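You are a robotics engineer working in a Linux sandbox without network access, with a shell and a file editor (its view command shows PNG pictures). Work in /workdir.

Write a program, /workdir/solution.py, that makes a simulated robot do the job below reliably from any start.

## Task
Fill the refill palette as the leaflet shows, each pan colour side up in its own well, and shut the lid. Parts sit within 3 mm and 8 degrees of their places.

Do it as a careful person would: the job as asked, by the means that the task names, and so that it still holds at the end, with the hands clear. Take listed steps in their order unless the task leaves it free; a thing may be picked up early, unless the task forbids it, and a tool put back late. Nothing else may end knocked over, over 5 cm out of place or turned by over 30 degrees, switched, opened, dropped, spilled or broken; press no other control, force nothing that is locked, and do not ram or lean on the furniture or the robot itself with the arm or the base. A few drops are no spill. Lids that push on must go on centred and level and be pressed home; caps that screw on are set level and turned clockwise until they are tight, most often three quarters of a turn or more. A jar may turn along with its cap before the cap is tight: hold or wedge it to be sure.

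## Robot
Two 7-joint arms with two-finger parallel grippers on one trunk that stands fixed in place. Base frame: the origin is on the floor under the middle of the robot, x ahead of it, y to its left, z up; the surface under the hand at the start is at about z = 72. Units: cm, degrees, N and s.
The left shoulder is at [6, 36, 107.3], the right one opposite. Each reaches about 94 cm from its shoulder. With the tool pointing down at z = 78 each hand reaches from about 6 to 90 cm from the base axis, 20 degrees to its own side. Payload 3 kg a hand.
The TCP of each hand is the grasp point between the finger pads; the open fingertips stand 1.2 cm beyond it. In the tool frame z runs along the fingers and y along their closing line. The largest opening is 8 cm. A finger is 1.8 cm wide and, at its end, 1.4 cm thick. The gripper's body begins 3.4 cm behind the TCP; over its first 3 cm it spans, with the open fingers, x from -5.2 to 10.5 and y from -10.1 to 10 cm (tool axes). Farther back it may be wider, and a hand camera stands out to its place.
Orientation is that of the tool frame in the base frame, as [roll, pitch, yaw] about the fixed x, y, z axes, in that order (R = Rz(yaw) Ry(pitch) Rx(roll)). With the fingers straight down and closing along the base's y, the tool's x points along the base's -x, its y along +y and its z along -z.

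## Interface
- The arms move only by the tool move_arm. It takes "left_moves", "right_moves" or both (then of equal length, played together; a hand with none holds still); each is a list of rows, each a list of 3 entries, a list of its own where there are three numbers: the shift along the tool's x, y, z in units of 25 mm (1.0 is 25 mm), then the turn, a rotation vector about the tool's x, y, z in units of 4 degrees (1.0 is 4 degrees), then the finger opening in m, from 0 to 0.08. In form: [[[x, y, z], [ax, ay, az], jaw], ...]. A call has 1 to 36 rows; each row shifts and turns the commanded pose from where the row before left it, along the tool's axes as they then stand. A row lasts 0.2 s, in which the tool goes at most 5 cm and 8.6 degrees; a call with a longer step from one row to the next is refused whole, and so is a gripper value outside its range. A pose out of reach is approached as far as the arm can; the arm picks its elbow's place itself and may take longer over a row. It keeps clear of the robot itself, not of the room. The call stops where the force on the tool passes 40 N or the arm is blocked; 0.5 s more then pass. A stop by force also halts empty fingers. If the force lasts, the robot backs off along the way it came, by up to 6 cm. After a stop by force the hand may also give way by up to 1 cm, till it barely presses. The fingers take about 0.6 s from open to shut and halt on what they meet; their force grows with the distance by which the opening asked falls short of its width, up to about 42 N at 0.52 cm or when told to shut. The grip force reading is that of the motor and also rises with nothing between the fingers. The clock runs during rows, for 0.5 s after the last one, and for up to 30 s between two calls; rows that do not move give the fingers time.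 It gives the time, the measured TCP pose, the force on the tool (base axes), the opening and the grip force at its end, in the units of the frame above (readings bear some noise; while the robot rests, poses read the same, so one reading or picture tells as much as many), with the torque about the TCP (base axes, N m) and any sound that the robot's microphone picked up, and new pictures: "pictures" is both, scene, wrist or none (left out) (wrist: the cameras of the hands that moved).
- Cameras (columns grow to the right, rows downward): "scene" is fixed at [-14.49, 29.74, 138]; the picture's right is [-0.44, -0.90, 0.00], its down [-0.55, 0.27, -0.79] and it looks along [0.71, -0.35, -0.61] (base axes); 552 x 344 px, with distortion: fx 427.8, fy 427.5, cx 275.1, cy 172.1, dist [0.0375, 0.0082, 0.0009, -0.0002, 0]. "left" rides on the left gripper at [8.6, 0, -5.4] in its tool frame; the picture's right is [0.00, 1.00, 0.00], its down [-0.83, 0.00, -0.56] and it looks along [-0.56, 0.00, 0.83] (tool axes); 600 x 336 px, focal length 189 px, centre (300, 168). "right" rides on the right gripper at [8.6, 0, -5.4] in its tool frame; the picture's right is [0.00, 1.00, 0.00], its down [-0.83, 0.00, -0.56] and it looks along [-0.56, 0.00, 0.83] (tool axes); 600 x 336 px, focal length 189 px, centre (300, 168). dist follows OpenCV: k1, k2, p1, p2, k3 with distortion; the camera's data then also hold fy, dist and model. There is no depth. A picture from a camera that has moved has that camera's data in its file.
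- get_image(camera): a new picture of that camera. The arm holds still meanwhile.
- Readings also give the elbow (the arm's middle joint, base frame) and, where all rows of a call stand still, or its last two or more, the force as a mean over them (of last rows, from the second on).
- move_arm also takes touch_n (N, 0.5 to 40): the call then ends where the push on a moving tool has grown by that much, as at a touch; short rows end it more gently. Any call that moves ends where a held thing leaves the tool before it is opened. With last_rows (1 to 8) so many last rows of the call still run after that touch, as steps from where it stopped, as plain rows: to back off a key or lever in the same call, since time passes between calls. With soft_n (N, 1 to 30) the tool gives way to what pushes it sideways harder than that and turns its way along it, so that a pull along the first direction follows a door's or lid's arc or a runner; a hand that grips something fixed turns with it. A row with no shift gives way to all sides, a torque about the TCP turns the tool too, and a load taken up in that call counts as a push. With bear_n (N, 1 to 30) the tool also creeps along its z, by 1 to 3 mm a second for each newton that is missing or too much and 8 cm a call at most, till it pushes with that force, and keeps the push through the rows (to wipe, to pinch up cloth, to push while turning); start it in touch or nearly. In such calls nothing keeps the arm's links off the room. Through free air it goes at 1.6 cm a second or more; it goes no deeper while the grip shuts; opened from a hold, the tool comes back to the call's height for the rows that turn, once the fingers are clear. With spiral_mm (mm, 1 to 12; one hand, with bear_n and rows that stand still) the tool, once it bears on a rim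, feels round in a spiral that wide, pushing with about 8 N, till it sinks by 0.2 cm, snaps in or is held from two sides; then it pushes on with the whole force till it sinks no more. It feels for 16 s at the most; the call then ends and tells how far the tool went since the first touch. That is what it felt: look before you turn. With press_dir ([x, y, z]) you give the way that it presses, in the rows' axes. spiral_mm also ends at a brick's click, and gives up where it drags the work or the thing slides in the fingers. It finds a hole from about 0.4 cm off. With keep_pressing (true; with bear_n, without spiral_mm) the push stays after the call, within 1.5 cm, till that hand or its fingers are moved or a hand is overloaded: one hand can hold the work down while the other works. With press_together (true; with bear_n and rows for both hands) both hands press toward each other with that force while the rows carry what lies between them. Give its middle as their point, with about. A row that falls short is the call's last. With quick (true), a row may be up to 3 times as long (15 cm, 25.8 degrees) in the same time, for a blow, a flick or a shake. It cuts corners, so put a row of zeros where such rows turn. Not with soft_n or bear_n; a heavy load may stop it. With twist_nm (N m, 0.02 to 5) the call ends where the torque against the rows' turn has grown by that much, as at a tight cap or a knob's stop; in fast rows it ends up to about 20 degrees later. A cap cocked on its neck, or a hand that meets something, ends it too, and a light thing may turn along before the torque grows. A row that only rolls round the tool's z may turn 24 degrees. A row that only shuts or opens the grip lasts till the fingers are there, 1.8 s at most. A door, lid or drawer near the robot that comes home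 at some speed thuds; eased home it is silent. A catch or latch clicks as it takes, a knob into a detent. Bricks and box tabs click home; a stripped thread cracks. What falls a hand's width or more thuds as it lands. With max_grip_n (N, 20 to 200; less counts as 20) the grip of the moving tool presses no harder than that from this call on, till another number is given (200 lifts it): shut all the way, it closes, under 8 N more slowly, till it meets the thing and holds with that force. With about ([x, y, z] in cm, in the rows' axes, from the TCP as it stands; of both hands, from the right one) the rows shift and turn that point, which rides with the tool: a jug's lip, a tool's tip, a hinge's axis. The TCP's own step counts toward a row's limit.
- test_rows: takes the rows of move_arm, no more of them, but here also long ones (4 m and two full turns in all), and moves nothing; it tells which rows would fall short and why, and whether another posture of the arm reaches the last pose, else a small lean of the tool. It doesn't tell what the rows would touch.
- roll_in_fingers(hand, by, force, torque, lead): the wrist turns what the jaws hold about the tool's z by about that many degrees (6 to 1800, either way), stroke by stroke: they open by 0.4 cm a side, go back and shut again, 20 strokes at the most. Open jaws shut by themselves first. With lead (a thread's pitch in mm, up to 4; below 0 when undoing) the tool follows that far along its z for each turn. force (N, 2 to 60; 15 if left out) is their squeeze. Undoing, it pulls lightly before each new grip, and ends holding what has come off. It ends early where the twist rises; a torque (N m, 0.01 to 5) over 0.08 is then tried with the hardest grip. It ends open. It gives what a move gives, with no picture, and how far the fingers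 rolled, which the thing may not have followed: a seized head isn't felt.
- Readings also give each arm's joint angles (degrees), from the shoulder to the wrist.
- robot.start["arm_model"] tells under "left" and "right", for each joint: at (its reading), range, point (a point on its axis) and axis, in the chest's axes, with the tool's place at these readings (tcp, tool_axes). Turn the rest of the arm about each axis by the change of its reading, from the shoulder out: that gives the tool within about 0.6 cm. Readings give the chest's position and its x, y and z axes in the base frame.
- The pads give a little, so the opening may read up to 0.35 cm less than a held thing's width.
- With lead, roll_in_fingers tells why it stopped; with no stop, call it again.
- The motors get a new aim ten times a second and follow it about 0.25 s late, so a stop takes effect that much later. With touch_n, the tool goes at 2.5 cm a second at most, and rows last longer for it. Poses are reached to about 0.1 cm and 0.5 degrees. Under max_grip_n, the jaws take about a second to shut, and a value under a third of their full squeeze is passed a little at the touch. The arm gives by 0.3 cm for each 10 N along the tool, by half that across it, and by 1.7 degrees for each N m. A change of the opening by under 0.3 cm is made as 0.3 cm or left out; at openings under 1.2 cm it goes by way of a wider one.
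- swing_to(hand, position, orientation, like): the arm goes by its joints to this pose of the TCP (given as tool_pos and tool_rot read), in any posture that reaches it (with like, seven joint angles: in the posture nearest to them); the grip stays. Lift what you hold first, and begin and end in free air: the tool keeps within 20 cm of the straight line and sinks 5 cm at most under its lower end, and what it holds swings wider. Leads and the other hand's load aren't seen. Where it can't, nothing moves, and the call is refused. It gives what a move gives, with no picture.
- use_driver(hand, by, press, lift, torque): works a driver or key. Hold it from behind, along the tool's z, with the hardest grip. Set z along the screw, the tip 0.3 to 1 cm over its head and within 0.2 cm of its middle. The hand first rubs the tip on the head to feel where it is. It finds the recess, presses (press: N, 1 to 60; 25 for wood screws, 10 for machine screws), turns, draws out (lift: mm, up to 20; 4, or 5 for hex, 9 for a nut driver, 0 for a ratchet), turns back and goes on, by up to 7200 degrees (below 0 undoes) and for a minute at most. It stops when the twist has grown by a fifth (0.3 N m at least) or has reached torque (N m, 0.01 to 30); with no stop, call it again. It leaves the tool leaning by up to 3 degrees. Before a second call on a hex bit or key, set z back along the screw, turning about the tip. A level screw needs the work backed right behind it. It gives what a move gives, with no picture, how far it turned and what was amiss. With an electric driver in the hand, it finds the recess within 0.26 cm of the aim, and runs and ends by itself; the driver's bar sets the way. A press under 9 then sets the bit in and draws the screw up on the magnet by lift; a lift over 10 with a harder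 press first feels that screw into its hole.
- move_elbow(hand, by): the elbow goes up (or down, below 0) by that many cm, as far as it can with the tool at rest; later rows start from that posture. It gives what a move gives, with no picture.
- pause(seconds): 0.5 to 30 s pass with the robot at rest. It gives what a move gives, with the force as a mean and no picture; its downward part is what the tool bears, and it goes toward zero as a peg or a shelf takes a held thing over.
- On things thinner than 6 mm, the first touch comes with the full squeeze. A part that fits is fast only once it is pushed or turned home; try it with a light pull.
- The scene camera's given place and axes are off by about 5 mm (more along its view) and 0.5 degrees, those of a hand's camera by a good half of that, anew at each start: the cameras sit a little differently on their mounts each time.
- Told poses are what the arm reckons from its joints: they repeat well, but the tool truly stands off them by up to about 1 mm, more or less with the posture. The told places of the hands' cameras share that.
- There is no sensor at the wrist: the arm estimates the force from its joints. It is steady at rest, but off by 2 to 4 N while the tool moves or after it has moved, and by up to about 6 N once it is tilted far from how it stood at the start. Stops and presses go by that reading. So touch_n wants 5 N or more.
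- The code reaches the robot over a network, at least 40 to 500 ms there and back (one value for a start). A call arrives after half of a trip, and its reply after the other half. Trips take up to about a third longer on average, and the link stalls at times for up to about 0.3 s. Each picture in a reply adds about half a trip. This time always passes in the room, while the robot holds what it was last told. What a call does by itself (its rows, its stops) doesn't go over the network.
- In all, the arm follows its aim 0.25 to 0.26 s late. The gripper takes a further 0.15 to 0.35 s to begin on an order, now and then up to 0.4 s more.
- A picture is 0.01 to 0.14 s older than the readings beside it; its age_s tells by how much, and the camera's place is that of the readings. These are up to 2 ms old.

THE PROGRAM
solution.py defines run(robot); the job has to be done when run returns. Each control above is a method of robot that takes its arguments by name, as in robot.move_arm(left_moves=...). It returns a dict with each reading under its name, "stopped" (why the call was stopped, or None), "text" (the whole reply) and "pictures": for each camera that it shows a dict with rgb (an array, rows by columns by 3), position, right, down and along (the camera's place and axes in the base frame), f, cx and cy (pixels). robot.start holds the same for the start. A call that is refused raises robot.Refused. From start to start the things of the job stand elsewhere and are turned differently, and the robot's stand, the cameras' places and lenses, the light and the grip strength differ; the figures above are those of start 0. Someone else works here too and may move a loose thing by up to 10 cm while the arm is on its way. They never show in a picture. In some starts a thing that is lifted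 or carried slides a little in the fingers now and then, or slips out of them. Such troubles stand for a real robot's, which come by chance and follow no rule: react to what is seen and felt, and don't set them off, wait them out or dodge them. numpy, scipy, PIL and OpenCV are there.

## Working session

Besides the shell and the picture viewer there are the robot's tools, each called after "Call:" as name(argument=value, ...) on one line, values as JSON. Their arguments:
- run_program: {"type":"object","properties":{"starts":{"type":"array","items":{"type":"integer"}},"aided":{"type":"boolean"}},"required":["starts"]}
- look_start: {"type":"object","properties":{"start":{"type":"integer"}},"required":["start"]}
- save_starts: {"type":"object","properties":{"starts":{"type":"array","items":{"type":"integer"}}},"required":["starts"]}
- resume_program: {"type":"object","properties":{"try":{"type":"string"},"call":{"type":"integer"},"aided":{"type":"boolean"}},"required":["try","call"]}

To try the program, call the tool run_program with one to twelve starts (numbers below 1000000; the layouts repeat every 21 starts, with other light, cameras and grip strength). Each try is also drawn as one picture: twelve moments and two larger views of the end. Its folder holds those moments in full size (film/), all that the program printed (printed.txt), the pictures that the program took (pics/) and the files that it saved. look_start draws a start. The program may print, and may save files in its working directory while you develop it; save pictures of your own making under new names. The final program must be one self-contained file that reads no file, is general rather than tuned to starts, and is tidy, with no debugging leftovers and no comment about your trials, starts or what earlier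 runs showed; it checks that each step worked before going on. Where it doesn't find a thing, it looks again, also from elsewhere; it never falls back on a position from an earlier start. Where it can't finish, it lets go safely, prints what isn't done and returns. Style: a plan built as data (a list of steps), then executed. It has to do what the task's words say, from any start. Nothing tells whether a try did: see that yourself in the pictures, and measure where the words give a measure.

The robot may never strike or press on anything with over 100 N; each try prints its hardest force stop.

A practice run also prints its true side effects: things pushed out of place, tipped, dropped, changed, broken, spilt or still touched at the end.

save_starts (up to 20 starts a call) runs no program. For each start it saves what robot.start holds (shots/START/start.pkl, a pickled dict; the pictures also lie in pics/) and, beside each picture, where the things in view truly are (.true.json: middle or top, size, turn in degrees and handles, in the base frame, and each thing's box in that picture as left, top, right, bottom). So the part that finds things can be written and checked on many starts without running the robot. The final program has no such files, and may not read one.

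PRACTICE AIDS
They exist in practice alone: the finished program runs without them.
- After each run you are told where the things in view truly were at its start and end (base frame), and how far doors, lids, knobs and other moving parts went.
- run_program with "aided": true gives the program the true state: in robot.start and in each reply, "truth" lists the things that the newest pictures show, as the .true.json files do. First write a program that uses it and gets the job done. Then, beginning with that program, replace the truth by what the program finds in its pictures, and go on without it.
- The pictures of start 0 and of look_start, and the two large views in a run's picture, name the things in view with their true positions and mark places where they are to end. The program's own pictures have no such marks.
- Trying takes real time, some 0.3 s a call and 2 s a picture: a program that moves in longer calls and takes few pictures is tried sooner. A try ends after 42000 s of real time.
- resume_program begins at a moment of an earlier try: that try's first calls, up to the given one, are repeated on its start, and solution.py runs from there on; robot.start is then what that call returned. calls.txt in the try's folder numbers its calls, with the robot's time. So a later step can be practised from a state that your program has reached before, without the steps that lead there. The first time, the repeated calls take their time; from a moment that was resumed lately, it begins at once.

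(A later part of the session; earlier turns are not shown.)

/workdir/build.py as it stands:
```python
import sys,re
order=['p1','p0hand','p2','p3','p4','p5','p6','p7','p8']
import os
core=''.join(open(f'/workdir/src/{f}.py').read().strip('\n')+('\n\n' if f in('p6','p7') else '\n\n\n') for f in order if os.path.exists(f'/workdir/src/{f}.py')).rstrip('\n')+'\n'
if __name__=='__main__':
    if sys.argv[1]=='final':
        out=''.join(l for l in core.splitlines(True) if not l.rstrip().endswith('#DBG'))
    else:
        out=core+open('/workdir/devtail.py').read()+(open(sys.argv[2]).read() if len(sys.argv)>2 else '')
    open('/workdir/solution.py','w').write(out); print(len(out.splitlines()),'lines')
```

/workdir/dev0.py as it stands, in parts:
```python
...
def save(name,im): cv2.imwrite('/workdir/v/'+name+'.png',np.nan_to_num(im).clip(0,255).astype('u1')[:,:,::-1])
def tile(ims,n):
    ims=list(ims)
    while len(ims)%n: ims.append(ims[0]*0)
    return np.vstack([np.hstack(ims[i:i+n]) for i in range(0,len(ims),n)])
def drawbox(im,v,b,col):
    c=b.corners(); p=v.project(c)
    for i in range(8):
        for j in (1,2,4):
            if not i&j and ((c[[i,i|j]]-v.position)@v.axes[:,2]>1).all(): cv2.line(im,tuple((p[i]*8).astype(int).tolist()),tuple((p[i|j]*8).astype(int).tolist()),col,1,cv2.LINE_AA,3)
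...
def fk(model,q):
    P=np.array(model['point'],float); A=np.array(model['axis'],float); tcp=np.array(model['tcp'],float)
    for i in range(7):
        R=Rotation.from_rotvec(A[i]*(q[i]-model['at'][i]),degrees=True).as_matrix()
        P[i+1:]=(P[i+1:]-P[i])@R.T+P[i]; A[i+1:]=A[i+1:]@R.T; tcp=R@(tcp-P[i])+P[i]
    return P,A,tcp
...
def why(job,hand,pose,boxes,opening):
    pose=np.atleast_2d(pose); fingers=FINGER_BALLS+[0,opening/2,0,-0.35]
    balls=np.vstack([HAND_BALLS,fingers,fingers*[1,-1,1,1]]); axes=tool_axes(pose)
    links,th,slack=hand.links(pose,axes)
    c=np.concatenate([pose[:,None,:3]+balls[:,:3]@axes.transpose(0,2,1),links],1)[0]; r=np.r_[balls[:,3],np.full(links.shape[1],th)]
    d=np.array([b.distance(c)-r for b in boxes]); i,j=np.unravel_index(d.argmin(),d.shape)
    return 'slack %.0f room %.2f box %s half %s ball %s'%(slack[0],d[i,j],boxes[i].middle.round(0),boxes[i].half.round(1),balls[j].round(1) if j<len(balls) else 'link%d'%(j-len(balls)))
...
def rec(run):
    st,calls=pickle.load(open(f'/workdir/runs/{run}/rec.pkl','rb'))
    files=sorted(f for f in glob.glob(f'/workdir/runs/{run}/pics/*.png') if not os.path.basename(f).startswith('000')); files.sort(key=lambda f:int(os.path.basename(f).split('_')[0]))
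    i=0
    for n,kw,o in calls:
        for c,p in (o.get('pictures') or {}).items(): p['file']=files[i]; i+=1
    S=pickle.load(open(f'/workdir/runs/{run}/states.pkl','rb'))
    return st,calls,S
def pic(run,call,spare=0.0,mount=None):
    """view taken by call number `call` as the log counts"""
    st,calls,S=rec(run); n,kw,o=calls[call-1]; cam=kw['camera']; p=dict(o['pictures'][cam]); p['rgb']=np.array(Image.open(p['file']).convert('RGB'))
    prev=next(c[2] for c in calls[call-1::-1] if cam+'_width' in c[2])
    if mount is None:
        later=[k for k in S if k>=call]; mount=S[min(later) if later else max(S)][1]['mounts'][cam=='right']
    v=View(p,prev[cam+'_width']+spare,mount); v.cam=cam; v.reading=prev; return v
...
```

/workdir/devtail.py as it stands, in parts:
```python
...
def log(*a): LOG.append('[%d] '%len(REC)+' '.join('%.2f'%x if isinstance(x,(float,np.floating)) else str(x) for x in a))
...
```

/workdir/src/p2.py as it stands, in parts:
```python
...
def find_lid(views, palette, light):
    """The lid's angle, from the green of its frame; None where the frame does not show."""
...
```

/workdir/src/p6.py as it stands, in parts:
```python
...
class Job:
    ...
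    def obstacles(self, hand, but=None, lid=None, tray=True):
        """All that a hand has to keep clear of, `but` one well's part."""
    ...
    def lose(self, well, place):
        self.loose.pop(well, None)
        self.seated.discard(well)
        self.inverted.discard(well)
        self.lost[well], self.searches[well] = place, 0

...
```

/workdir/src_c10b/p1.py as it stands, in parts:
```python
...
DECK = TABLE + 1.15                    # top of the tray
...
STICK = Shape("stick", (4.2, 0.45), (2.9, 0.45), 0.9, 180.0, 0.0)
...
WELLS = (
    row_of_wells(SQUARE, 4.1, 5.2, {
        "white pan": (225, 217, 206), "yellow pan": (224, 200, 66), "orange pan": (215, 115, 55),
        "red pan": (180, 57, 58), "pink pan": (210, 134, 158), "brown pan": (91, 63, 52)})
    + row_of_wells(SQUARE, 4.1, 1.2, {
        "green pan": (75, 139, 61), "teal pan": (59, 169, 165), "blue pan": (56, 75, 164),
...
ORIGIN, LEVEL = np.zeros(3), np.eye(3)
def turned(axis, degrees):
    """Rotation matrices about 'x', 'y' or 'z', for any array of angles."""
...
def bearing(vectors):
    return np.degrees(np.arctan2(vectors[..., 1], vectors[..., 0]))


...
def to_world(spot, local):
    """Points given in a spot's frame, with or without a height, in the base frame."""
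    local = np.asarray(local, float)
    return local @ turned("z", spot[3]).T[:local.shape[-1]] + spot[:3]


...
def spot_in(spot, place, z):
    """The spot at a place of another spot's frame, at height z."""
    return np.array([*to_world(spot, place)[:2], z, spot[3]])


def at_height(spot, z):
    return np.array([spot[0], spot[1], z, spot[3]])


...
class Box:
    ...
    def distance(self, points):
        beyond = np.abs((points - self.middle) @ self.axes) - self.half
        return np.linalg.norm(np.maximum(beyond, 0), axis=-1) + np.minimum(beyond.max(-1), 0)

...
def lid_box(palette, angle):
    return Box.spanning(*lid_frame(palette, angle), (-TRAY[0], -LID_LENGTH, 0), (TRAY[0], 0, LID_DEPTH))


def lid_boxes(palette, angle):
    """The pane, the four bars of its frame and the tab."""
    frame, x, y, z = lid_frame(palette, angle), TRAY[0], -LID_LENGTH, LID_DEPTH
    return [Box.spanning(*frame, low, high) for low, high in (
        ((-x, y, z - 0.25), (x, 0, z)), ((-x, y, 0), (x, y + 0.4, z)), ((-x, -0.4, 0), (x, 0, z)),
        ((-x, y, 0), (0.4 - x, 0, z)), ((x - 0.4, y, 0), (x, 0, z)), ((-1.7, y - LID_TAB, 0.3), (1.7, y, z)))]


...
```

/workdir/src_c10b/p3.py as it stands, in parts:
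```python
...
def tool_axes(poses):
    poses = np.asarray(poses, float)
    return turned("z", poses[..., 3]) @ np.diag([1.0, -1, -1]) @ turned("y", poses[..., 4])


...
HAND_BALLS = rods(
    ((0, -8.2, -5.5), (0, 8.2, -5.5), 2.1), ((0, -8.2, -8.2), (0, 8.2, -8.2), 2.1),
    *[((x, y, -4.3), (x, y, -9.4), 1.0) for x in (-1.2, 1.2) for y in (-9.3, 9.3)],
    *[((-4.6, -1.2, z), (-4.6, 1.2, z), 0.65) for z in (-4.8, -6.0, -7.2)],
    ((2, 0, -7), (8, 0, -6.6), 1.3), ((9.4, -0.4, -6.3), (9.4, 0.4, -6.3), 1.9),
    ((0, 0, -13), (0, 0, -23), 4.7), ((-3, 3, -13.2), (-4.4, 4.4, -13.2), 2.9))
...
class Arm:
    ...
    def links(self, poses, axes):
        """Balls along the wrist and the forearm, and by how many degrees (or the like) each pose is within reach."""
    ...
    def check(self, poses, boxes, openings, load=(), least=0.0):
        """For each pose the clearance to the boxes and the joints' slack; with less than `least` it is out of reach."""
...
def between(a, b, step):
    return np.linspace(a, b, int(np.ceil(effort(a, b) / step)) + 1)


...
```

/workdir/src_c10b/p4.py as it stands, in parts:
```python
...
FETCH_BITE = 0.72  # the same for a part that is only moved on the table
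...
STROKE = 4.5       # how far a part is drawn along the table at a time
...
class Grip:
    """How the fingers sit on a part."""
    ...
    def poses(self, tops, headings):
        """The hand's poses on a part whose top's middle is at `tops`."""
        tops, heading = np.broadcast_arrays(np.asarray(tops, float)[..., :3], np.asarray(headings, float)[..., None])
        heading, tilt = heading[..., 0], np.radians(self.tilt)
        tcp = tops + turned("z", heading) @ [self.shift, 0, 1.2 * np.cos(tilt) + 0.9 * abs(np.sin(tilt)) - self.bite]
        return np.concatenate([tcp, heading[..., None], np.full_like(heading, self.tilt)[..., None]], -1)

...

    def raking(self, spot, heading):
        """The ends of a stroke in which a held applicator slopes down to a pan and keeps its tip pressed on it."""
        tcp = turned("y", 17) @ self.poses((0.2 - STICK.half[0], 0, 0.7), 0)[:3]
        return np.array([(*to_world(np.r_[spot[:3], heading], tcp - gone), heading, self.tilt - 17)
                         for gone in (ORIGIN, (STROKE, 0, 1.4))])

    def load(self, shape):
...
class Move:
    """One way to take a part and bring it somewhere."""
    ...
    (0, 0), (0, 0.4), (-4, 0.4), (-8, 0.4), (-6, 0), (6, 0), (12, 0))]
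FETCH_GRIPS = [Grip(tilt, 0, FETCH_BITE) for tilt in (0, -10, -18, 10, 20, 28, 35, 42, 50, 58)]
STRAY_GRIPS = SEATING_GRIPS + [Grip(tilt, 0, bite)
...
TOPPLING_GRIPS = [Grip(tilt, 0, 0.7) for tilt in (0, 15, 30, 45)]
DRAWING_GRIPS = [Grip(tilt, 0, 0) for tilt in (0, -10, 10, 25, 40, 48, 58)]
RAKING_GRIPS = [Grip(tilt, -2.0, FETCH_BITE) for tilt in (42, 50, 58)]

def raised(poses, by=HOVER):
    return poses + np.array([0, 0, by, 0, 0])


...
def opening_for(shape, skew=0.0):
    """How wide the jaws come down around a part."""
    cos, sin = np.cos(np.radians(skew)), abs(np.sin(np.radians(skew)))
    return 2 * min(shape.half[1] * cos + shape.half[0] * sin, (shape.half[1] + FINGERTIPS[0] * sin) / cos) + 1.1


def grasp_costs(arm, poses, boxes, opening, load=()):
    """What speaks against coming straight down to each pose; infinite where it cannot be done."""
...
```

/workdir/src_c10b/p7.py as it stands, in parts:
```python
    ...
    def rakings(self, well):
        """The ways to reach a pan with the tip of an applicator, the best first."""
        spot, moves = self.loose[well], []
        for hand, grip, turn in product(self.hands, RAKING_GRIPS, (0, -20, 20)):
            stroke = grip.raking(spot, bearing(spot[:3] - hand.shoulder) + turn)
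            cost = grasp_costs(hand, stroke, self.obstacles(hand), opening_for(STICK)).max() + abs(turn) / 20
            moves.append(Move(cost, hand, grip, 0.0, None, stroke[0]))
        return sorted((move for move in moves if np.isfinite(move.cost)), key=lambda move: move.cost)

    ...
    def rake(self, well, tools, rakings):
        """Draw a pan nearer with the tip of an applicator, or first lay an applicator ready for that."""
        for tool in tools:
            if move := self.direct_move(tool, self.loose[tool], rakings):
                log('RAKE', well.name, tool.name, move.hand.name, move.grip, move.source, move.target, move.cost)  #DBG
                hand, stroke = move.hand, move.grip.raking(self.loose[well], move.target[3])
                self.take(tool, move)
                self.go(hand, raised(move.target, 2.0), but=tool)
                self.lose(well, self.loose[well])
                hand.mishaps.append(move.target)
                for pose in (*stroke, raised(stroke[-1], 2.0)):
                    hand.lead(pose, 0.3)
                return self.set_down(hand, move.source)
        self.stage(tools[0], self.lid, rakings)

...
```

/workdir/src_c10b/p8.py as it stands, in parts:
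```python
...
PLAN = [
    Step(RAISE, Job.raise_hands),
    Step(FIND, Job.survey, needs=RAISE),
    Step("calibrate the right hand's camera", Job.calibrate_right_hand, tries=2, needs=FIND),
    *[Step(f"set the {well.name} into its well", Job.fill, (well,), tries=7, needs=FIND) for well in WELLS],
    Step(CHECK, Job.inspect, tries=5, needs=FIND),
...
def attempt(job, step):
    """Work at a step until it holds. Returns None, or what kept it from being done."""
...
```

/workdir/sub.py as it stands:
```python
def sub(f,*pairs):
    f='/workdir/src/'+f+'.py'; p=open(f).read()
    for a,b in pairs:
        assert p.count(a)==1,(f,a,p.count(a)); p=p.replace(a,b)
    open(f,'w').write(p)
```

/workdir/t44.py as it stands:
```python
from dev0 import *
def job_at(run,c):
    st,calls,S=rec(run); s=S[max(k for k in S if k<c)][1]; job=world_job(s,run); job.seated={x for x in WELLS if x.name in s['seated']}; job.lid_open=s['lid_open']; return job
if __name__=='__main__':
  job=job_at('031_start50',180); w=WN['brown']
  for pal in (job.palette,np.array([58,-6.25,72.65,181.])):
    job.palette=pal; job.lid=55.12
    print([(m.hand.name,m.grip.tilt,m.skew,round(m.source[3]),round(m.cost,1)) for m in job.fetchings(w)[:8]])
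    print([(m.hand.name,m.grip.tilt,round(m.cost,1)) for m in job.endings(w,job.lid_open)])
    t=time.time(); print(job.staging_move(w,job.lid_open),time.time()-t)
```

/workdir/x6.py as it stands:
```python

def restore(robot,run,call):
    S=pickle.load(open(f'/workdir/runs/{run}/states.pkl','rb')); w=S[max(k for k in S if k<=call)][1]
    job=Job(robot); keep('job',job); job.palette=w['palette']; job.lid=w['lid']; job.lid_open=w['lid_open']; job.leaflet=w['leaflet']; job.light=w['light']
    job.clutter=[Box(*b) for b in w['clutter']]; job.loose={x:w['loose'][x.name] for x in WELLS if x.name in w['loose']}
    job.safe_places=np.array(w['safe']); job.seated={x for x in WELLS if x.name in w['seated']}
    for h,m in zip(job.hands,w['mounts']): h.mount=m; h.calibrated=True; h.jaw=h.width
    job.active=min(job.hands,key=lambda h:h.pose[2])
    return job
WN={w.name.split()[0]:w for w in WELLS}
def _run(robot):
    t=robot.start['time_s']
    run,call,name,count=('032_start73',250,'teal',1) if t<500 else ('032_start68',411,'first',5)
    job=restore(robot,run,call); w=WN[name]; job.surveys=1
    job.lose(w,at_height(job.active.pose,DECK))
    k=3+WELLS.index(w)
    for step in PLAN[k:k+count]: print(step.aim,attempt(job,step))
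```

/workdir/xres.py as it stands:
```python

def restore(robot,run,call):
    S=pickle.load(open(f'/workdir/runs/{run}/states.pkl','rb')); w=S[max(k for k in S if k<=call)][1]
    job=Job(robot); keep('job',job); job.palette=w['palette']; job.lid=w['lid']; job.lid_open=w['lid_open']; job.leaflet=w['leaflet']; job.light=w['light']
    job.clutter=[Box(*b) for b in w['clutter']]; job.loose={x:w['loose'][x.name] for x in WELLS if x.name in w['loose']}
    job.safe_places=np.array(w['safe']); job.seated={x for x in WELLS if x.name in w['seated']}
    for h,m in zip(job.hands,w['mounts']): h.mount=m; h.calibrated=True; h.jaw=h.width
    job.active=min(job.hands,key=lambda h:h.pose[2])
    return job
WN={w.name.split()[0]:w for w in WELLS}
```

View /workdir/v/a.png

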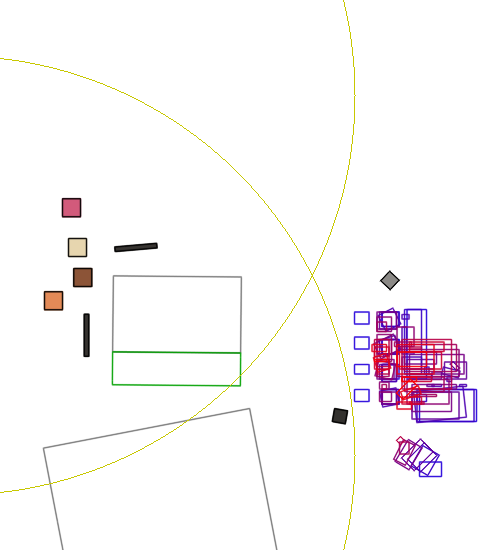

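```bash
cd /workdir && python - <<'E'
from sub import sub
sub('p4',
('''    def raking(self, spot, heading):
        """The ends of a stroke in which a held applicator slopes down to a pan and keeps its tip pressed on it."""
        tcp = turned("y", 17) @ self.poses((0.2 - STICK.half[0], 0, 0.7), 0)[:3]
        return np.array([(*to_world(np.r_[spot[:3], heading], tcp - gone), heading, self.tilt - 17)
                         for gone in (ORIGIN, (STROKE, 0, 1.4))])
''','''    def raking(self, spot, slope):
        """The pose at which an applicator that is held like this slopes down to a spot, along its yaw."""
        tcp = turned("y", slope) @ self.poses((0.2 - STICK.half[0], 0, 0.7), 0)[:3]
        return np.r_[to_world(spot, tcp), spot[3], self.tilt - slope]

    def raked(self, start):
        """The end of the stroke from such a pose; the hand sinks all along, which keeps the tip pressed down."""
        return start - (*(turned("z", start[3]) @ (STROKE, 0, 0.1 * (self.tilt - start[4]))), 0, 0)
'''),
('Grip(tilt, -2.0, FETCH_BITE) for tilt in (42, 50, 58)]','Grip(tilt, -2.9, FETCH_BITE) for tilt in (35, 42, 50)]'),
('(0, -10, -18, 10, 20, 28, 35, 42, 50, 58)','(0, -10, -18, 10, 20, 28, 35, 42, 50)'),
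('(0, -10, 10, 25, 40, 48, 58)','(0, -10, 10, 25, 40, 48)'))
sub('p7',
('''        for hand, grip, turn in product(self.hands, RAKING_GRIPS, (0, -20, 20)):
            stroke = grip.raking(spot, bearing(spot[:3] - hand.shoulder) + turn)
            cost = grasp_costs(hand, stroke, self.obstacles(hand), opening_for(STICK)).max() + abs(turn) / 20
            moves.append(Move(cost, hand, grip, 0.0, None, stroke[0]))
''','''        for hand, grip, slope, turn, beyond in product(self.hands, RAKING_GRIPS, (17, 10), (0, -20, 20), (0.7, 0, -0.7)):
            heading = bearing(spot[:3] - hand.shoulder) + turn
            start = grip.raking(spot_in(np.r_[spot[:3], heading], (beyond, 0), spot[2]), slope)
            cost = grasp_costs(hand, np.array([start, grip.raked(start)]), self.obstacles(hand), 1.0).max()
            moves.append(Move(cost + abs(turn) / 20 - slope / 4 - 4 * beyond, hand, grip, 0.0, None, start))
'''),
('''                hand, stroke = move.hand, move.grip.raking(self.loose[well], move.target[3])
''','''                hand, end = move.hand, move.grip.raked(move.target)
'''),
('''for pose in (*stroke, raised(stroke[-1], 2.0)):''','''for pose in (move.target, end, raised(end, 2.0)):'''))
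E
cat xres.py > x6.py && cat >> x6.py <<'E'
def _run(robot):
    run,call,name,count=('038_start86',355,'grey',1)
    job=restore(robot,run,call); w=WN[name]; job.surveys=1
    job.lose(w,at_height(job.active.pose,DECK))
    k=3+WELLS.index(w)
    for step in PLAN[k:k+count]: print(step.aim,attempt(job,step))
E
python build.py dev x6.py
W=120 ./lg 038_start87 530 567 'SEAT|held|down' | head -9; W=120 ./lg 038_start88 335 377 'SEAT|held|down'| head -9; W=120 ./lg 038_start90 425 469 'SEAT|held|down'| head -9; W=120 ./lg 038_start95 150 192 'SEAT|held|down'| head -9
```

```text
2214 lines
[530] down [-0.01 -0.02 0.21 0.1 0.2] (0, 0.13) 0.05
[536] down [0.06 -0.05 0.45 -0.5 -0.1] (0, -0.13) 0.05
[542] down [-0.07 -0.03 0.35 -0.1 0.1] (0.27, 0) 0.05
[548] down [0.03 0.01 0.25 -0.1 0.1] (-0.27, 0) 0.05
[554] down [-0.01 -0.08 0.33 -0.3 0.1] (0.42, 0) 0.05
[560] down [0.02 -0.01 0.29 0.2 0.1] (-0.42, 0) 0.05
[566] down [0.02 -0. 0.18 0.3 -0.2] (0, 0) 0.05
[335] down [0.07 -0.05 0.32 0.32 0.] (0, 0) 0.05
[341] down [0.06 -0.05 0.53 0.02 -0.3] (0.13, 0) 0.05
[344] down [-0.05 -0.05 0.58 0.23 0.1] (-0.13, 0) 0.05
[350] down [0.07 0.03 0.57 0.26 0.3] (0, 0.13) 0.05
[356] down [-0.01 -0.1 0.17 -0.05 0.2] (0, -0.13) 0.05
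[359] down [0.03 -0.08 0.65 -0.07 -0.2] (0.27, 0) 0.05
[362] down [0.02 -0.08 0.68 -0.03 0.] (-0.27, 0) 0.05
[366] down [-0.07 -0.08 0.64 -0.07 -0.2] (0.42, 0) 0.05
[370] down [0.02 -0. 0.6 -0.06 -0.2] (-0.42, 0) 0.05
[425] down [0.03 -0.02 0.33 -0.12 0.] (0, 0) -0.07
[431] down [0.06 -0.09 0.34 -0.12 0.] (0.13, 0) -0.07
[434] down [0.06 -0.09 0.36 0.27 0.1] (-0.13, 0) -0.07
[440] down [0.03 -0.07 0.22 0.27 0.1] (0, 0.13) -0.07
[444] down [0.12 -0.02 0.35 0.17 -0.3] (0, -0.13) -0.07
[450] down [-0.01 -0.01 0.37 0.02 -0.1] (0.27, 0) -0.07
[456] down [0.11 -0.04 0.41 -0.48 -0.1] (-0.27, 0) -0.07
[459] down [0.06 -0.02 0.42 0.02 -0.1] (0.42, 0) -0.07
[462] down [0.06 -0.03 0.42 0.09 0.] (-0.42, 0) -0.07
[155] down [0.04 -0.05 0.25 -0.1 0.] (0, 0.13) 0.11
[161] down [-0.02 -0.04 0.72 -0.2 -0.2] (0, -0.13) 0.11
[167] down [-0.02 0.02 0.71 -0.3 0.] (0.27, 0) 0.11
[173] down [0.01 -0.08 0.72 -0.03 -0.4] (-0.27, 0) 0.11
[179] down [-0.09 0. 0.72 0.09 0.] (0.42, 0) 0.11
[185] down [0.07 -0.02 0.72 -0.41 -0.] (-0.42, 0) 0.11
[191] down [0.05 -0.01 0.6 0.09 -0.] (0, 0) 0.11
```

Call:
resume_program(try="038_start86", call=355)

```text
start 86: the program ran to its end; ended at 1123 s after 187 calls; force stops 0; side effects: none; picture: runs/039_start86/film.png
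truly, at the start (base frame, cm): refill palette middle [50.0, -7.8, 72.6], turned 180.0 degrees; white eyeshadow pan middle [58.6, 5.9, 72.5], turned 171.0 degrees; yellow eyeshadow pan middle [77.7, -10.4, 72.5], turned 108.0 degrees; orange eyeshadow pan middle [62.0, -21.0, 72.5], turned -104.0 degrees; red eyeshadow pan middle [73.4, 9.8, 72.5], turned 49.0 degrees; pink eyeshadow pan middle [73.3, -18.4, 72.5], turned 132.0 degrees; brown eyeshadow pan middle [44.0, 11.2, 72.5], turned 176.0 degrees; green eyeshadow pan middle [78.5, 3.8, 72.5], turned 122.0 degrees; teal eyeshadow pan middle [66.1, 6.4, 72.5], turned 131.0 degrees; blue eyeshadow pan middle [53.7, 8.2, 72.5], turned -72.0 degrees; purple eyeshadow pan middle [66.5, 12.8, 72.5], turned 57.0 degrees; grey eyeshadow pan middle [84.7, 2.8, 72.5], turned -41.0 degrees; black eyeshadow pan middle [82.9, -28.1, 72.5], turned 175.0 degrees; highlighter pan middle [30.3, 5.5, 72.5], turned -87.0 degrees; rose blush pan middle [29.1, 13.6, 72.5], turned -3.0 degrees; peach blush pan middle [25.4, -5.2, 72.5], turned -163.0 degrees
truly, at the end (base frame, cm): refill palette middle [50.3, -7.8, 72.6], turned 179.0 degrees; white eyeshadow pan middle [60.5, -13.0, 73.2], turned 89.0 degrees; yellow eyeshadow pan middle [56.4, -13.0, 73.2], turned 90.0 degrees; orange eyeshadow pan middle [52.3, -13.0, 73.2], turned -90.0 degrees; red eyeshadow pan middle [48.2, -12.9, 73.2], turned 89.0 degrees; pink eyeshadow pan middle [44.1, -12.9, 73.2], turned 90.0 degrees; brown eyeshadow pan middle [40.0, -12.9, 73.2], turned -91.0 degrees; green eyeshadow pan middle [60.6, -9.1, 73.2], turned 89.0 degrees; teal eyeshadow pan middle [56.5, -9.0, 73.2], turned 90.0 degrees; blue eyeshadow pan middle [52.4, -9.0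, 73.2], turned -91.0 degrees; purple eyeshadow pan middle [48.3, -9.0, 73.2], turned 89.0 degrees; grey eyeshadow pan middle [44.1, -8.9, 73.2], turned 0.0 degrees; black eyeshadow pan middle [82.9, -28.1, 72.5], turned 175.0 degrees; highlighter pan middle [30.3, 5.5, 72.5], turned -87.0 degrees; rose blush pan middle [29.1, 13.6, 72.5], turned -3.0 degrees; peach blush pan middle [25.4, -5.2, 72.5], turned -163.0 degrees
set the grey pan into its well None
187 calls; slips 0 troubles 0 []
```

```bash
cd /workdir && W=170 ./lg 039_start86 0 999 'TROUBLE|FOUND|STAGE|SEAT|SLIP|DRAW|RAKE|touch|Error'
```

```text
[9] FOUND grey pan [92.97 -1.01 72.81 46.22] 72.86 False
[9] RAKE grey pan second applicator left Grip(tilt=42, shift=-2.9, bite=0.72) [44.99 5.85 73.67 185. 42.] [86.31 1.82 75.65 -23.05 32.] 14.00
[47] FOUND grey pan [91.98 -0.75 72.81 45.32] 72.86 False
[47] RAKE grey pan second applicator left Grip(tilt=42, shift=-2.9, bite=0.72) [44.97 5.88 73.67 184.8 42.] [84.75 -0.35 75.65 -3.14 32.] 14.55
[75] FOUND grey pan [90.8 -0.48 72.85 45.09] 73.06 False
[75] RAKE grey pan second applicator left Grip(tilt=42, shift=-2.9, bite=0.72) [44.94 5.9 73.67 184.73 42.] [85.44 1.82 75.65 -23.28 32.] 14.85
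[112] FOUND grey pan [88.65 0.57 72.9 43.86] 73.21 False
[112] RAKE grey pan second applicator left Grip(tilt=35, shift=-2.9, bite=0.72) [44.9 5.89 73.68 184.7 35.] [82.98 3. 76.43 -23.2 18.] 6.47
[150] FOUND grey pan [86.02 1.46 72.95 43.8] 73.12 False
[150] STAGE grey pan left G42,0 45 [86.02 1.46 73.77 -1.2 42.] [72. -2. 73.77 38.8 42.] 37.42
[171] SEAT grey pan left G0,0 [72.03 -2.03 73.78 84.03 0.] [44.15 -8.83 74.43 89.28 0.] 4.89
```

```bash
cd /workdir && W=175 ./lg 038_start87 172 200 'PUSH|lid|palette again|TROUBLE|TOUCH'; echo; W=175 ./lg 038_start94 536 552 'SEAT|STAGE|way|TROUBLE|STEP'; echo;  W=175 ./lg 038_start95 58 66 'play|jaws|down|held|sits'
```

```text
[176] PUSH 54.75 112.37 right 2.75 [52.48 5.29 86.14 160.54 0.] [68.16 -0.25 86.77 160.54 -0.]
[188] palette again [56.64 4.15 72.65 250.54] [0.25 0.25 0. 0.] 0.85
[188] lid 0.88 0.01 3.00
[188] lid now 2.98
[188] TROUBLE set the red pan into its well the lid did not follow
[188] PUSH 2.98 55.00 right 6.43 [45.73 7.67 74.17 340.54 38.02] [54.23 4.67 86.17 340.54 0.]
[200] palette again [56.89 3.9 72.65 252.54] [0.5 0. 0. 2.] 0.92
[200] lid 0.73 0.05 53.00
[200] lid now 52.99
[200] PUSH 52.99 112.37 right 2.76 [52.55 5.27 85.91 342.54 0.] [68.8 0.16 86.77 342.54 0.]

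[539] way [[34.0, 5.5, 76.5, 180.0, 0.4], [40.0, 10.0, 76.5, 150.0, 0.4], [44.5, 10.0, 76.5, 120.0, 0.4], [50.5, 13.0, 76.5, 120.0, 0.4], [53.5, 11.5, 76.5, 120.0, 0.4], [56.5
[547] STEP set the bronzer into its well
[547] SEAT bronzer left G0,0 [32.08 -28.07 73.78 0.03 0.] [57.21 -3.25 74.43 -8.58 0.] 6.71
[547] TROUBLE set the bronzer into its well the left hand finds no way
[547] SEAT bronzer left G0,0.4 [32.19 -28.45 73.78 -74.97 0.] [57.61 -3.31 74.43 -8.58 0.] 9.60
[547] TROUBLE set the bronzer into its well the left hand finds no way
[547] SEAT bronzer left G0,0 [32.08 -28.07 73.78 105.03 0.] [57.21 -3.25 74.43 171.42 0.] 9.75
[547] way [[45.3, -12.1, 91.5, 156.0, 0.0], [31.3, -15.8, 91.8, 153.8, 0.0], [30.7, -18.1, 77.8, 171.9, 0.0], [30.3, -28.6, 77.5, 184.5, 0.0], [29.9, -32.5, 77.5, 151.2, 0.0],

[58] play left 1 [60.74 -3.68 75.3 89.89 -8.3] err [-0.01 -0.03 0. -0.13 0.] 2.51 [-1.1, 0.2, -3.2] t 145.00 sw 8.70 ey 22.50 twist 6.51 
[59] play left 7 [60.78 -3.68 74.82 89.89 -8.2] err [0.03 -0.03 0.47 -0.13 0.1] 2.51 [-1.6, 0.1, -1.1] stopped in row 6 (left hand): the force on the tool changed by as much a
[59] down [0.03 -0.03 0.32 -0.13 0.1] (0, 0) 0.05
[60] play left 1 [60.7 -3.68 75.2 89.89 -8.2] err [-0.08 0. -0.02 -0. 0.] 2.51 [-0.6, 0.8, -0.5] t 148.00 sw 8.72 ey 22.49 twist 6.40 
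[61] play left 1 [60.77 -3.51 75.3 90.49 -8.3] err [0.02 0.01 0. 0.47 0.] 2.51 [-0.6, 0.2, -1.5] t 148.90 sw 8.69 ey 22.60 twist 6.44 
[62] play left 1 [60.77 -3.51 75.32 89.9 -8.3] err [0.02 0.01 0.02 -0.12 0.] 2.51 [-0.8, 0.5, -1.1] t 149.90 sw 8.76 ey 22.60 twist 6.52 
[63] play left 8 [60.76 -3.55 74.49 90.01 -8.2] err [0.01 -0.03 0.14 -0. 0.1] 2.51 [-0.4, 0.2, 1.2] t 152.30 sw 8.77 ey 22.51 twist 6.52 
[63] down [0.01 -0.03 -0.01 -0. 0.1] (0.13, 0) 0.05
[64] jaws 2.82 2.57 2.80 stopped in row 2 (left hand): the force on the tool passed its limit at 40 N (the readings are from after the stop) [60.77 -3.56 74.51 90. -8.2]
[65] jaws 2.82 2.83 0.10 None [60.77 -3.56 74.5 90.01 -8.2]
[66] play left 4 [60.73 -3.58 78.24 90.1 -8.2] err [-0.04 -0.02 0.04 0.09 0.] 2.83 [0.3, 0.6, -2.2] t 156.40 sw 8.52 ey 23.17 twist 6.20 
```

```bash
cd /workdir && W=215 ./lg 038_start87 176 187 'play|way|swung'; cat > t48.py <<'E'
from t44 import *
run='038_start87'; st,calls,S=rec(run)
cs=[c for c in range(150,190) if calls[c-1][0]=='get_image']; print(cs)
save('a',tile([cv2.resize(np.array(Image.open(calls[c-1][2]['pictures'][calls[c-1][1]['camera']]['file']).convert('RGB')),None,fx=.6,fy=.6) for c in cs[-6:]],3))
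E
python t48.py;  W=150 ./lg 038_start87 125 176 'PUSH|STAGE|SEAT|lid now|heard|thud|click'
```

```text
[176] play right 4 [40.04 -10.01 77.56 330.38 -9.8] err [-0.01 -0.04 0.02 0.53 0.3] 3.65 [1.2, -2.0, -0.2] t 421.80 sw 8.05 ey -29.19 twist 8.23 
[177] way [[47.1, 0.6, 92.2, 318.8, -8.8], [52.5, 5.3, 89.8, 160.5, 0.0]] ends [3.62 3.31]
[179] play right 32 [52.49 5.21 89.77 160.4 -0.1] err [0.01 -0.08 -0.07 -0.14 -0.1] 0.00 [1.2, -1.7, -0.5] t 433.90 sw -2.02 ey -21.51 twist -1.79 
[180] play right 4 [52.49 5.27 86.19 160.5 0.2] err [0.01 -0.02 0.05 -0.04 0.2] 0.00 [1.4, 0.6, 2.7] t 436.10 sw -2.07 ey -20.30 twist -2.07 
[181] play right 22 [68.12 -0.16 86.69 160.5 -0.2] err [-0.04 0.09 -0.08 -0.04 -0.2] 0.00 [1.0, -0.6, 1.4] t 443.60 sw -3.69 ey -21.11 twist -2.64 
[182] play right 1 [67.18 0.15 86.73 160.5 -0.2] err [0. -0.02 0.04 0. 0.] 0.00 [3.6, -0.6, 0.5] t 444.80 sw -3.61 ey -20.99 twist -2.49 
[183] play right 5 [67.17 0.19 91.47 160.5 -0.2] err [-0.01 0.04 0.04 -0. 0.] 0.00 [0.6, -1.3, 0.4] t 446.70 sw -3.45 ey -21.80 twist -2.37 
[183] way [[59.0, 2.8, 94.4, 165.0, 0.0]] ends [3.39 5.]
[184] play right 4 [59.02 2.73 94.4 165.3 0.] err [-0.02 -0.02 -0. 0.3 0.] 0.00 [1.6, 0.2, 0.3] t 448.30 sw -1.74 ey -22.80 twist -1.35 
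[186] way [[60.9, -0.4, 94.4, 255.0, 0.0]] ends [5. 5.]
[187] play right 13 [60.85 -0.38 94.4 255.1 0.3] err [-0.02 0.02 -0. 0.1 0.3] 7.99 [-0.1, -0.7, 1.4] t 454.20 sw 4.52 ey -25.98 twist 3.46 
[166, 186, 188]
[129] lid now 54.75
[129] STAGE red pan left G35,0 0 [83.8 8.6 73.78 30. 35.] [60. -20. 73.78 30. 35.] 23.95
[143] STAGE green pan left G10,0 0 [73.75 2.3 73.62 0. 10.] [46. -12. 73.62 -20. 10.] 19.87
[158] STAGE black pan right G-10,0 0 [71.2 -8.65 73.62 330. -10.] [40. -10. 73.62 330. -10.] 18.70
[176] PUSH 54.75 112.37 right 2.75 [52.48 5.29 86.14 160.54 0.] [68.16 -0.25 86.77 160.54 -0.]
```

View /workdir/v/a.png

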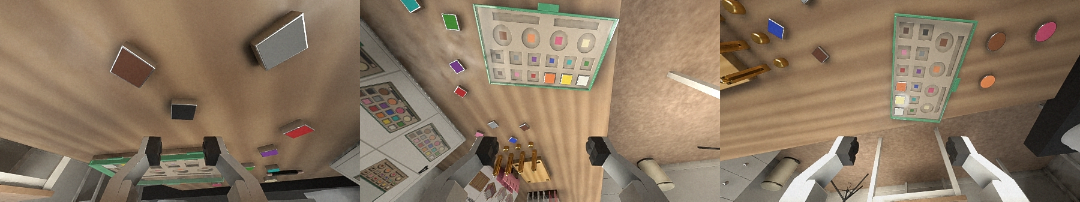

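```bash
cd /workdir && cat > t48.py <<'E'
from t44 import *
for d in sorted(glob.glob('runs/03[128]*')):
    run=os.path.basename(d); L=open(d+'/log.txt').read()
    ms=list(re.finditer(r'\[(\d+)\] lid now (\S+)',L))
    for m in ms:
        if not 40<float(m[2])<70: continue
        a=int(m[1]); b=int(re.search(r'\[(\d+)\] PUSH',L[m.end():])[1]); st,calls,S=rec(run); job=job_at(run,a); out=[]
        for c in range(a-3,b+1):
            if calls[c-1][0]=='get_image':
                v=pic(run,c); l=find_lid([v],job.palette,job.light)
                if l is not None: out.append('%.0f:%.0f'%(v.reading['time_s']-pic(run,a).reading['time_s'],l))
        print(run,m[2],' '.join(out))
E
python t48.py
```

```text
031_start44 55.31 -3:55 0:55
031_start46 54.95 -4:55 0:55 64:132
031_start47 54.96 -4:55 0:55 20:55
031_start48 54.63 -4:55 0:55 71:104
031_start50 55.12 -4:55 0:55 8:56 11:55 14:55 17:56 28:56 43:112
031_start50 54.74 -4:56 0:56 13:128
031_start50 54.94 -4:57 0:56
031_start52 54.66 -3:55 0:55 86:54
031_start53 55.17 -4:55 0:55
031_start54 54.62 -4:55 0:55 58:55 69:56
031_start55 55.27 -4:55 0:55 118:55
031_start56 54.63 -4:54 0:55 59:128
031_start56 54.75 -3:55 0:55
031_start59 54.75 -3:55 0:55
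031_start61 54.73 -4:55 0:55
032_start57 54.97 -4:55 0:55 91:54
032_start58 54.23 -4:54 0:54 77:94 106:56 111:53 124:55 128:59 165:32 169:57
032_start63 54.40 -4:54 0:55
032_start64 54.88 -4:55 0:55
032_start64 54.76 -4:55 0:55
032_start66 54.77 -4:55 0:55
032_start67 55.07 -4:55 0:55
032_start68 54.97 -4:55 0:55 19:55 65:41 100:56
032_start70 54.86 -4:55 0:55 178:59
032_start71 54.56 -3:55 0:55
032_start71 54.57 -4:55 0:54
032_start73 54.52 -3:54 0:55
032_start74 54.86 -4:55 0:55
032_start82 54.49 -4:54 0:55
038_start84 54.76 -3:55 0:55
038_start85 54.98 -4:55 0:55 118:98
038_start86 54.88 -4:55 0:55
038_start87 54.75 -4:55 0:55 50:2 116:3
038_start87 52.99 -4:55 0:55
038_start88 54.75 -4:55 0:55 20:51 64:-1 107:134
038_start89 55.18 -3:55 0:55 18:55
038_start90 54.72 -3:55 0:55
038_start91 55.07 -4:55 0:55 8:50
038_start92 54.52 -4:54 0:55 12:45 30:53 39:55
038_start92 55.01 -4:55 0:55
038_start92 54.92 -4:55 0:55
038_start92 55.51 -3:55 0:55 11:41
038_start93 54.79 -4:55 0:55
038_start94 54.63 -4:55 0:54
038_start95 55.11 -4:55 0:55
```

```bash
cd /workdir && W=215 ./lg 038_start87 129 152 'play|way|swung|STAGE' | sed -E 's/err \[[^]]*\]//'; ls runs/038_start87/film
```

```text
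[129] STAGE red pan left G35,0 0 [83.8 8.6 73.78 30. 35.] [60. -20. 73.78 30. 35.] 23.95
[130] way [[83.8, 8.6, 77.5, 30.0, 35.0]] ends [5. 3.59]
[131] play left 12 [83.73 8.75 77.43 30. 35.]  3.79 [-1.4, -0.1, 0.6] t 289.90 sw -9.02 ey 21.99 twist 5.54 
[133] play left 4 [83.89 8.54 74.9 33.89 34.9]  3.79 [-0.8, -0.4, 1.7] t 291.90 sw -9.61 ey 21.80 twist 5.05 
[134] play left 1 [83.85 8.56 74.74 33.78 35.4]  3.79 [-1.4, -0.3, 2.1] t 292.80 sw -10.00 ey 21.70 twist 5.04 
[135] play left 1 [83.87 8.57 74.76 34.34 34.8]  3.79 [-1.3, -0.1, 1.2] t 293.80 sw -9.61 ey 21.80 twist 5.03 
[136] play left 4 [83.93 8.59 73.84 33.84 34.9]  3.79 [-2.0, -0.7, 1.0] t 295.30 sw -9.70 ey 21.90 twist 5.07 
[138] play left 3 [83.88 8.64 76.38 33.74 34.8]  2.54 [-2.0, -0.2, 0.4] t 298.80 sw -9.22 ey 21.81 twist 5.09 
[138] way [[67.0, -17.0, 76.5, 30.0, 34.8], [65.5, -18.5, 76.5, 30.0, 34.8], [60.0, -20.0, 76.5, 30.0, 35.0]] ends [5. 2.62]
[139] play left 18 [60.07 -20.17 76.29 30.12 35.1]  2.54 [-1.6, 0.9, 0.2] t 307.10 sw -8.60 ey 9.39 twist 4.58 
[140] play left 2 [59.98 -19.94 74.79 30.06 35.1]  2.54 [-1.1, -0.4, 1.7] t 308.40 sw -8.81 ey 9.31 twist 4.59 
[141] play left 8 [60.05 -20.07 73.83 30.1 35.1]  2.54 [-0.8, 1.8, 5.2] t 310.80 sw -8.84 ey 9.29 twist 4.66 
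[143] play left 4 [60.01 -20.06 77.54 30. 35.1]  3.65 [-2.3, 0.8, -0.8] t 313.90 sw -8.15 ey 9.50 twist 4.57 
[143] STAGE green pan left G10,0 0 [73.75 2.3 73.62 0. 10.] [46. -12. 73.62 -20. 10.] 19.87
[143] way [[63.0, -20.0, 77.5, 15.2, 22.7], [73.8, 2.3, 77.3, 0.0, 10.0]] ends [2.73 3.5]
[144] play left 14 [73.79 2.3 77.29 -0.08 9.8]  3.65 [-1.4, -0.6, -1.3] t 331.20 sw 12.01 ey 25.40 twist 10.93 
[146] play left 4 [73.69 2.34 74.52 -6.42 10.]  3.65 [-1.2, -0.5, 1.4] t 333.10 sw 13.41 ey 25.70 twist 12.40 
[147] play left 1 [73.82 2.28 74.65 -6.32 10.]  3.65 [-1.3, -0.2, 0.4] t 334.10 sw 13.51 ey 25.70 twist 12.21 
[148] play left 1 [73.74 2.36 74.62 -6.88 10.4]  3.65 [-0.1, -1.0, 0.1] t 335.10 sw 13.21 ey 25.72 twist 12.52 
[149] play left 1 [73.73 2.37 74.61 -6.32 10.]  3.65 [-0.6, -0.8, -0.1] t 336.00 sw 13.50 ey 25.80 twist 12.23 
[150] play left 4 [73.73 2.35 73.6 -6.35 9.7]  3.65 [-1.0, -1.9, 1.1] t 337.50 sw 13.36 ey 25.52 twist 12.12 
[152] play left 3 [73.73 2.28 76.34 -6.92 10.]  2.54 [-1.1, -1.1, -0.7] t 341.20 sw 13.75 ey 25.98 twist 12.44 
[152] way [[61.0, -20.0, 76.3, 0.0, 10.0], [58.0, -21.5, 76.3, 0.0, 10.0], [53.5, -21.5, 76.3, 0.0, 10.0], [47.5, -18.5, 76.3, 0.0, 10.0], [46.0, -12.0, 76.3, -20.0, 10.0]] ends [4.8 2.59]
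00_0s.png
01_34s.png
02_97s.png
03_138s.png
04_197s.png
05_287s.png
06_420s.png
07_596s.png
08_827s.png
09_967s.png
10_1132s.png
11_1270s.png
```

```bash
cd /workdir && cat > t48.py <<'E'
from t44 import *
run='038_start87'; job=job_at(run,129); job.lid=54.75; hand=job.hands[0]
boxes=lid_boxes(job.palette,55)
for way in ([[83.88,8.64,76.38,33.74,34.8],[67.0, -17.0, 76.5, 30.0, 34.8], [65.5, -18.5, 76.5, 30.0, 34.8], [60.0, -20.0, 76.5, 30.0, 35.0],[60,-20,73.8,30,35]],[[60,-20,77.5,30,35],[63.0, -20.0, 77.5, 15.2, 22.7], [73.8, 2.3, 77.3, 0.0, 10.0],[73.73,2.35,73.6,-6.35,9.7]]):
    P=np.vstack([between(np.array(a,float),np.array(b,float),.5) for a,b in zip(way,way[1:])])
    r=hand.check(P,boxes,3.6)[0]; k=r.argmin(); print(P[k],why(job,hand,P[k],boxes,3.6))
st,calls,S=rec(run)
cs=[c for c in range(126,170) if calls[c-1][0]=='get_image']; print(cs)
ims=[]
for c in cs[1:]:
    v=pic(run,c); im=np.array(Image.open(calls[c-1][2]['pictures'][v.cam]['file']).convert('RGB')); drawbox(im,v,lid_box(job.palette,55),(255,0,255)); ims.append(cv2.resize(im,None,fx=.75,fy=.75))
save('a',tile(ims,2))
E
python t48.py;  W=215 ./lg 038_start87 126 131 'play|way|swung' | sed -E 's/err \[[^]]*\]//'
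```

```text
[ 66.1 -17.9  76.5  30.   34.8] slack 6 room 1.51 box [56. -9. 80.] half [0.2 7.6 0.4] ball [-1.2 -9.3 -4.3  1. ]
[ 62.36 -20.    77.5   18.37  25.34] slack 25 room 1.89 box [56. -9. 80.] half [0.2 7.6 0.4] ball [-1.2 -9.3 -4.3  1. ]
[127, 129, 132, 145, 166]
[127] way [[58.8, 5.8, 94.2, 75.0, 0.0]] ends [5. 5.]
[128] play left 14 [58.81 5.76 94.25 75.2 -0.2]  7.99 [-0.7, -1.3, 0.9] t 281.20 sw 0.75 ey 27.39 twist 0.67 
[130] way [[83.8, 8.6, 77.5, 30.0, 35.0]] ends [5. 3.59]
[131] play left 12 [83.73 8.75 77.43 30. 35.]  3.79 [-1.4, -0.1, 0.6] t 289.90 sw -9.02 ey 21.99 twist 5.54 
```

View /workdir/v/a.png

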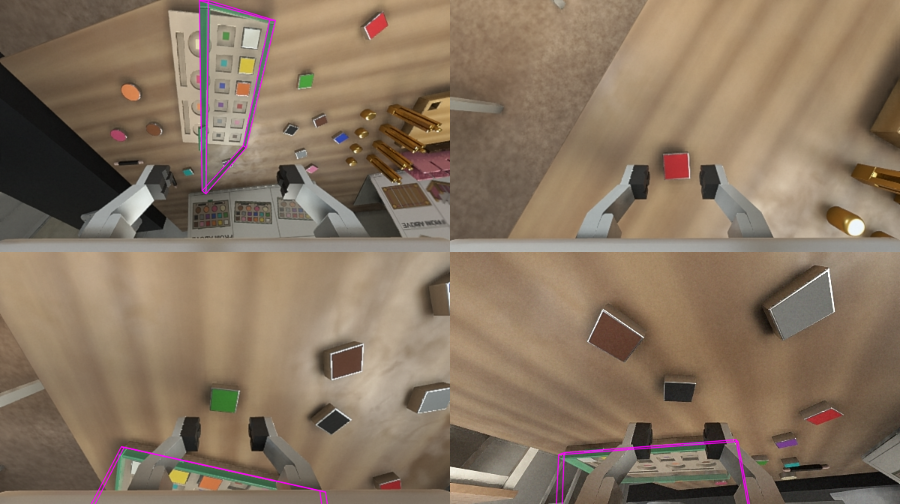

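```bash
cd /workdir && cat > t48.py <<'E'
from t44 import *
run='038_start87'; job=job_at(run,129); job.lid=54.75; hand=job.hands[0]
boxes=lid_boxes(job.palette,55); st,calls,S=rec(run)
for way in ([[58.81,5.76,94.25,75.2,-0.2],[83.8, 8.6, 77.5, 30.0, 35.0]],[[83.88,8.64,76.38,33.74,34.8],[67.0, -17.0, 76.5, 30.0, 34.8], [65.5, -18.5, 76.5, 30.0, 34.8], [60.0, -20.0, 76.5, 30.0, 35.0],[60,-20,73.8,30,35]]):
    P=np.vstack([between(np.array(a,float),np.array(b,float),.5) for a,b in zip(way,way[1:])]); A=tool_axes(P)
    L,th,sl=hand.links(P,A); d=np.min([b.distance(L) for b in boxes],0)-th
    i,j=np.unravel_index(d.argmin(),d.shape); print('links',d[i,j],P[i],j,L[i,j])
    H=P[:,None,:3]+HAND_BALLS[:,:3]@A.transpose(0,2,1); d=np.min([b.distance(H) for b in boxes],0)-HAND_BALLS[:,3]; d[:,HAND_BALLS[:,2]>-12]=9
    i,j=np.unravel_index(d.argmin(),d.shape); print('stem',d[i,j],P[i],HAND_BALLS[j],H[i,j])
for c in (138,139,141):
    q=calls[c-1][2]['left_joint angles']; print(q, (fk(st['arm_model']['left'],q)[0]+st['chest position'])[[3,4,6]].round(1).tolist())
print(L[-1,9:14], lid_boxes(job.palette,55)[-1].middle)
E
python t48.py
```

```text
links 5.1903199007740595 [83.8  8.6 77.5 30.  35. ] 18 [66.42  7.06 91.69]
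stem 9.0 [58.81  5.76 94.25 75.2  -0.2 ] [ 0.  -8.2 -5.5  2.1] [50.89  7.87 99.75]
links 1.8420472183119285 [ 71.55 -10.08  76.47  31.01  34.8 ] 18 [ 55.19 -10.17  91.89]
stem 7.8068444917983575 [ 70.75 -11.3   76.47  30.83  34.8 ] [  0.    0.  -13.    4.7] [ 64.38 -15.1   87.15]
[28.3, 71.9, -9.5, 55.6, -33.9, 39.5, -95.5] [[35.3, 21.8, 109.4], [68.6, 8.9, 92.9], [79.1, 5.4, 84.6]]
[57.6, 68.3, -9.1, 59.9, -33.6, 53.7, -74.8] [[24.5, 9.4, 111.4], [47.2, -17.8, 94.5], [55.1, -23.0, 84.4]]
[57.3, 71.6, -9.1, 57.4, -33.7, 52.9, -74.1] [[24.7, 9.3, 109.5], [47.3, -17.7, 92.1], [55.1, -22.9, 82.0]]
[[ 46.62 -17.76  91.74]
 [ 49.79 -16.83  93.99]
 [ 52.97 -15.9   96.24]
 [ 48.03 -21.48  91.29]
 [ 48.2  -12.79  98.66]] [55.56  4.2  86.31]
```

```bash
cd /workdir && cat > t50.py <<'E'
import re,glob,sys,collections,numpy as np
C=collections.defaultdict(list)
for d in sorted(glob.glob('runs/%s*'%sys.argv[1])):
    cur=None; row=[]
    for l in open(d+'/log.txt'):
        m=re.match(r'\[\d+\] SEAT (.*) (left|right) Grip\(tilt=(-?\d+), shift=([\d.]+)',l)
        if m: cur=[]; k=('stick' if 'appl' in m[1] else 'square' if 'pan' in m[1] else 'round',m[3],m[4]); C[k].append(cur); row.append((m[2][0],k,cur))
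        m=re.match(r'\[\d+\] down \[(.*?)\] \((.*?), (.*?)\)',l)
        if m and cur is not None: cur.append((float(m[1].split()[2]),float(m[2]),float(m[3])))
    print(d[14:],' '.join(h+(''if len(c)==1 else 'X' if len(c)==10 and c[-1][0]>.11 else {2:'+',3:'-',4:'L',5:'R'}.get(len(c),str(len(c)))) for h,k,c in row if c))
for k,v in sorted(C.items()):
    v=[c for c in v if c]; print(k,len(v),'first',sum(len(c)==1 for c in v),'fail',sum(len(c)==10 for c in v))
E
python t50.py '03[28]'
```

```text
57 l l l+ l l l l- r l lL l l r r r l lL l
58 l l l l l+ l rR l l l l- l6 rR r l l l l
63 r- l- l l r l+ l- l l l r r r r r l l l+
64 l+ lL l- l l l l l l l l l l r r r r l
66 rL l l r r- r r r r r r r l l l l l
67 r r r r+ r lR r l l- l lX lR l l l l l l l6
68 r l l l l+ l r l l l l l l l l l
70 l- l l l l l l l l+ l l- l l l l l lL l+
71 l lL l l l l r r r l l lL l r l l l l
73 r r r r r r r- r l l- r r r l l l l
74 l l l l l+ l l r l l l+ l7 l l l l l l
82 r l rX r- r r l r r l r- r l r l l- l l l
84 r l l- lL r l l r l l r r r- r r l l l
85 l+ l- l l l l l lL l l l lL l l l l l l
86 l l l l l lL l l l lL r+ r+ r r- r r10 r
87 r l l r10 r r r r r r r r l l l lX l l l
88 r l r r r l+ l l- lX l l l l+ l l l l l l
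89 r+ l l l l+ l r- l l l l- l l l l l l l10
90 r- r r10 r r r l- r l- lX l l l l l l6 l l l
91 l+ l l- l l l lR l+ lR l- l l+ l l l- l l l
92 l l l l l+ l10 l l r- l- l l l r l l- l l+
93 l l l l lL l l l l l l r r r r r- l r+
94 r- r r r r r r l r l l r l rR l l l l
95 l+ l l lX l l l l r l- l lL l l l l l l l
('round', '-4', '0.4') 1 first 1 fail 0
('round', '-8', '0.4') 4 first 4 fail 0
('round', '0', '0') 84 first 71 fail 2
('round', '0', '0.4') 2 first 1 fail 0
('round', '12', '0') 3 first 2 fail 1
('round', '6', '0') 1 first 0 fail 0
('square', '-4', '0.4') 21 first 15 fail 2
('square', '-8', '0.4') 145 first 108 fail 5
('square', '0', '0') 112 first 84 fail 1
('square', '0', '0.4') 1 first 1 fail 0
('square', '12', '0') 12 first 8 fail 0
('stick', '-4', '0.4') 1 first 1 fail 0
('stick', '-8', '0.4') 3 first 3 fail 0
('stick', '0', '0') 41 first 38 fail 0
('stick', '12', '0') 2 first 1 fail 0
```

```bash
cd /workdir && python lint.py; python build.py dev; rm -rf src_c10b; cp -r src src_c10b
```

```text
2126 lines
LONG 1732 121 for hand, grip, slope, turn, beyond in product(self.hands, RAKING_GRIPS, (17, 10), (0, -20, 20), (0.7, 0, -0.7)):
attrs never read set()
log/keep set()
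2198 lines
```

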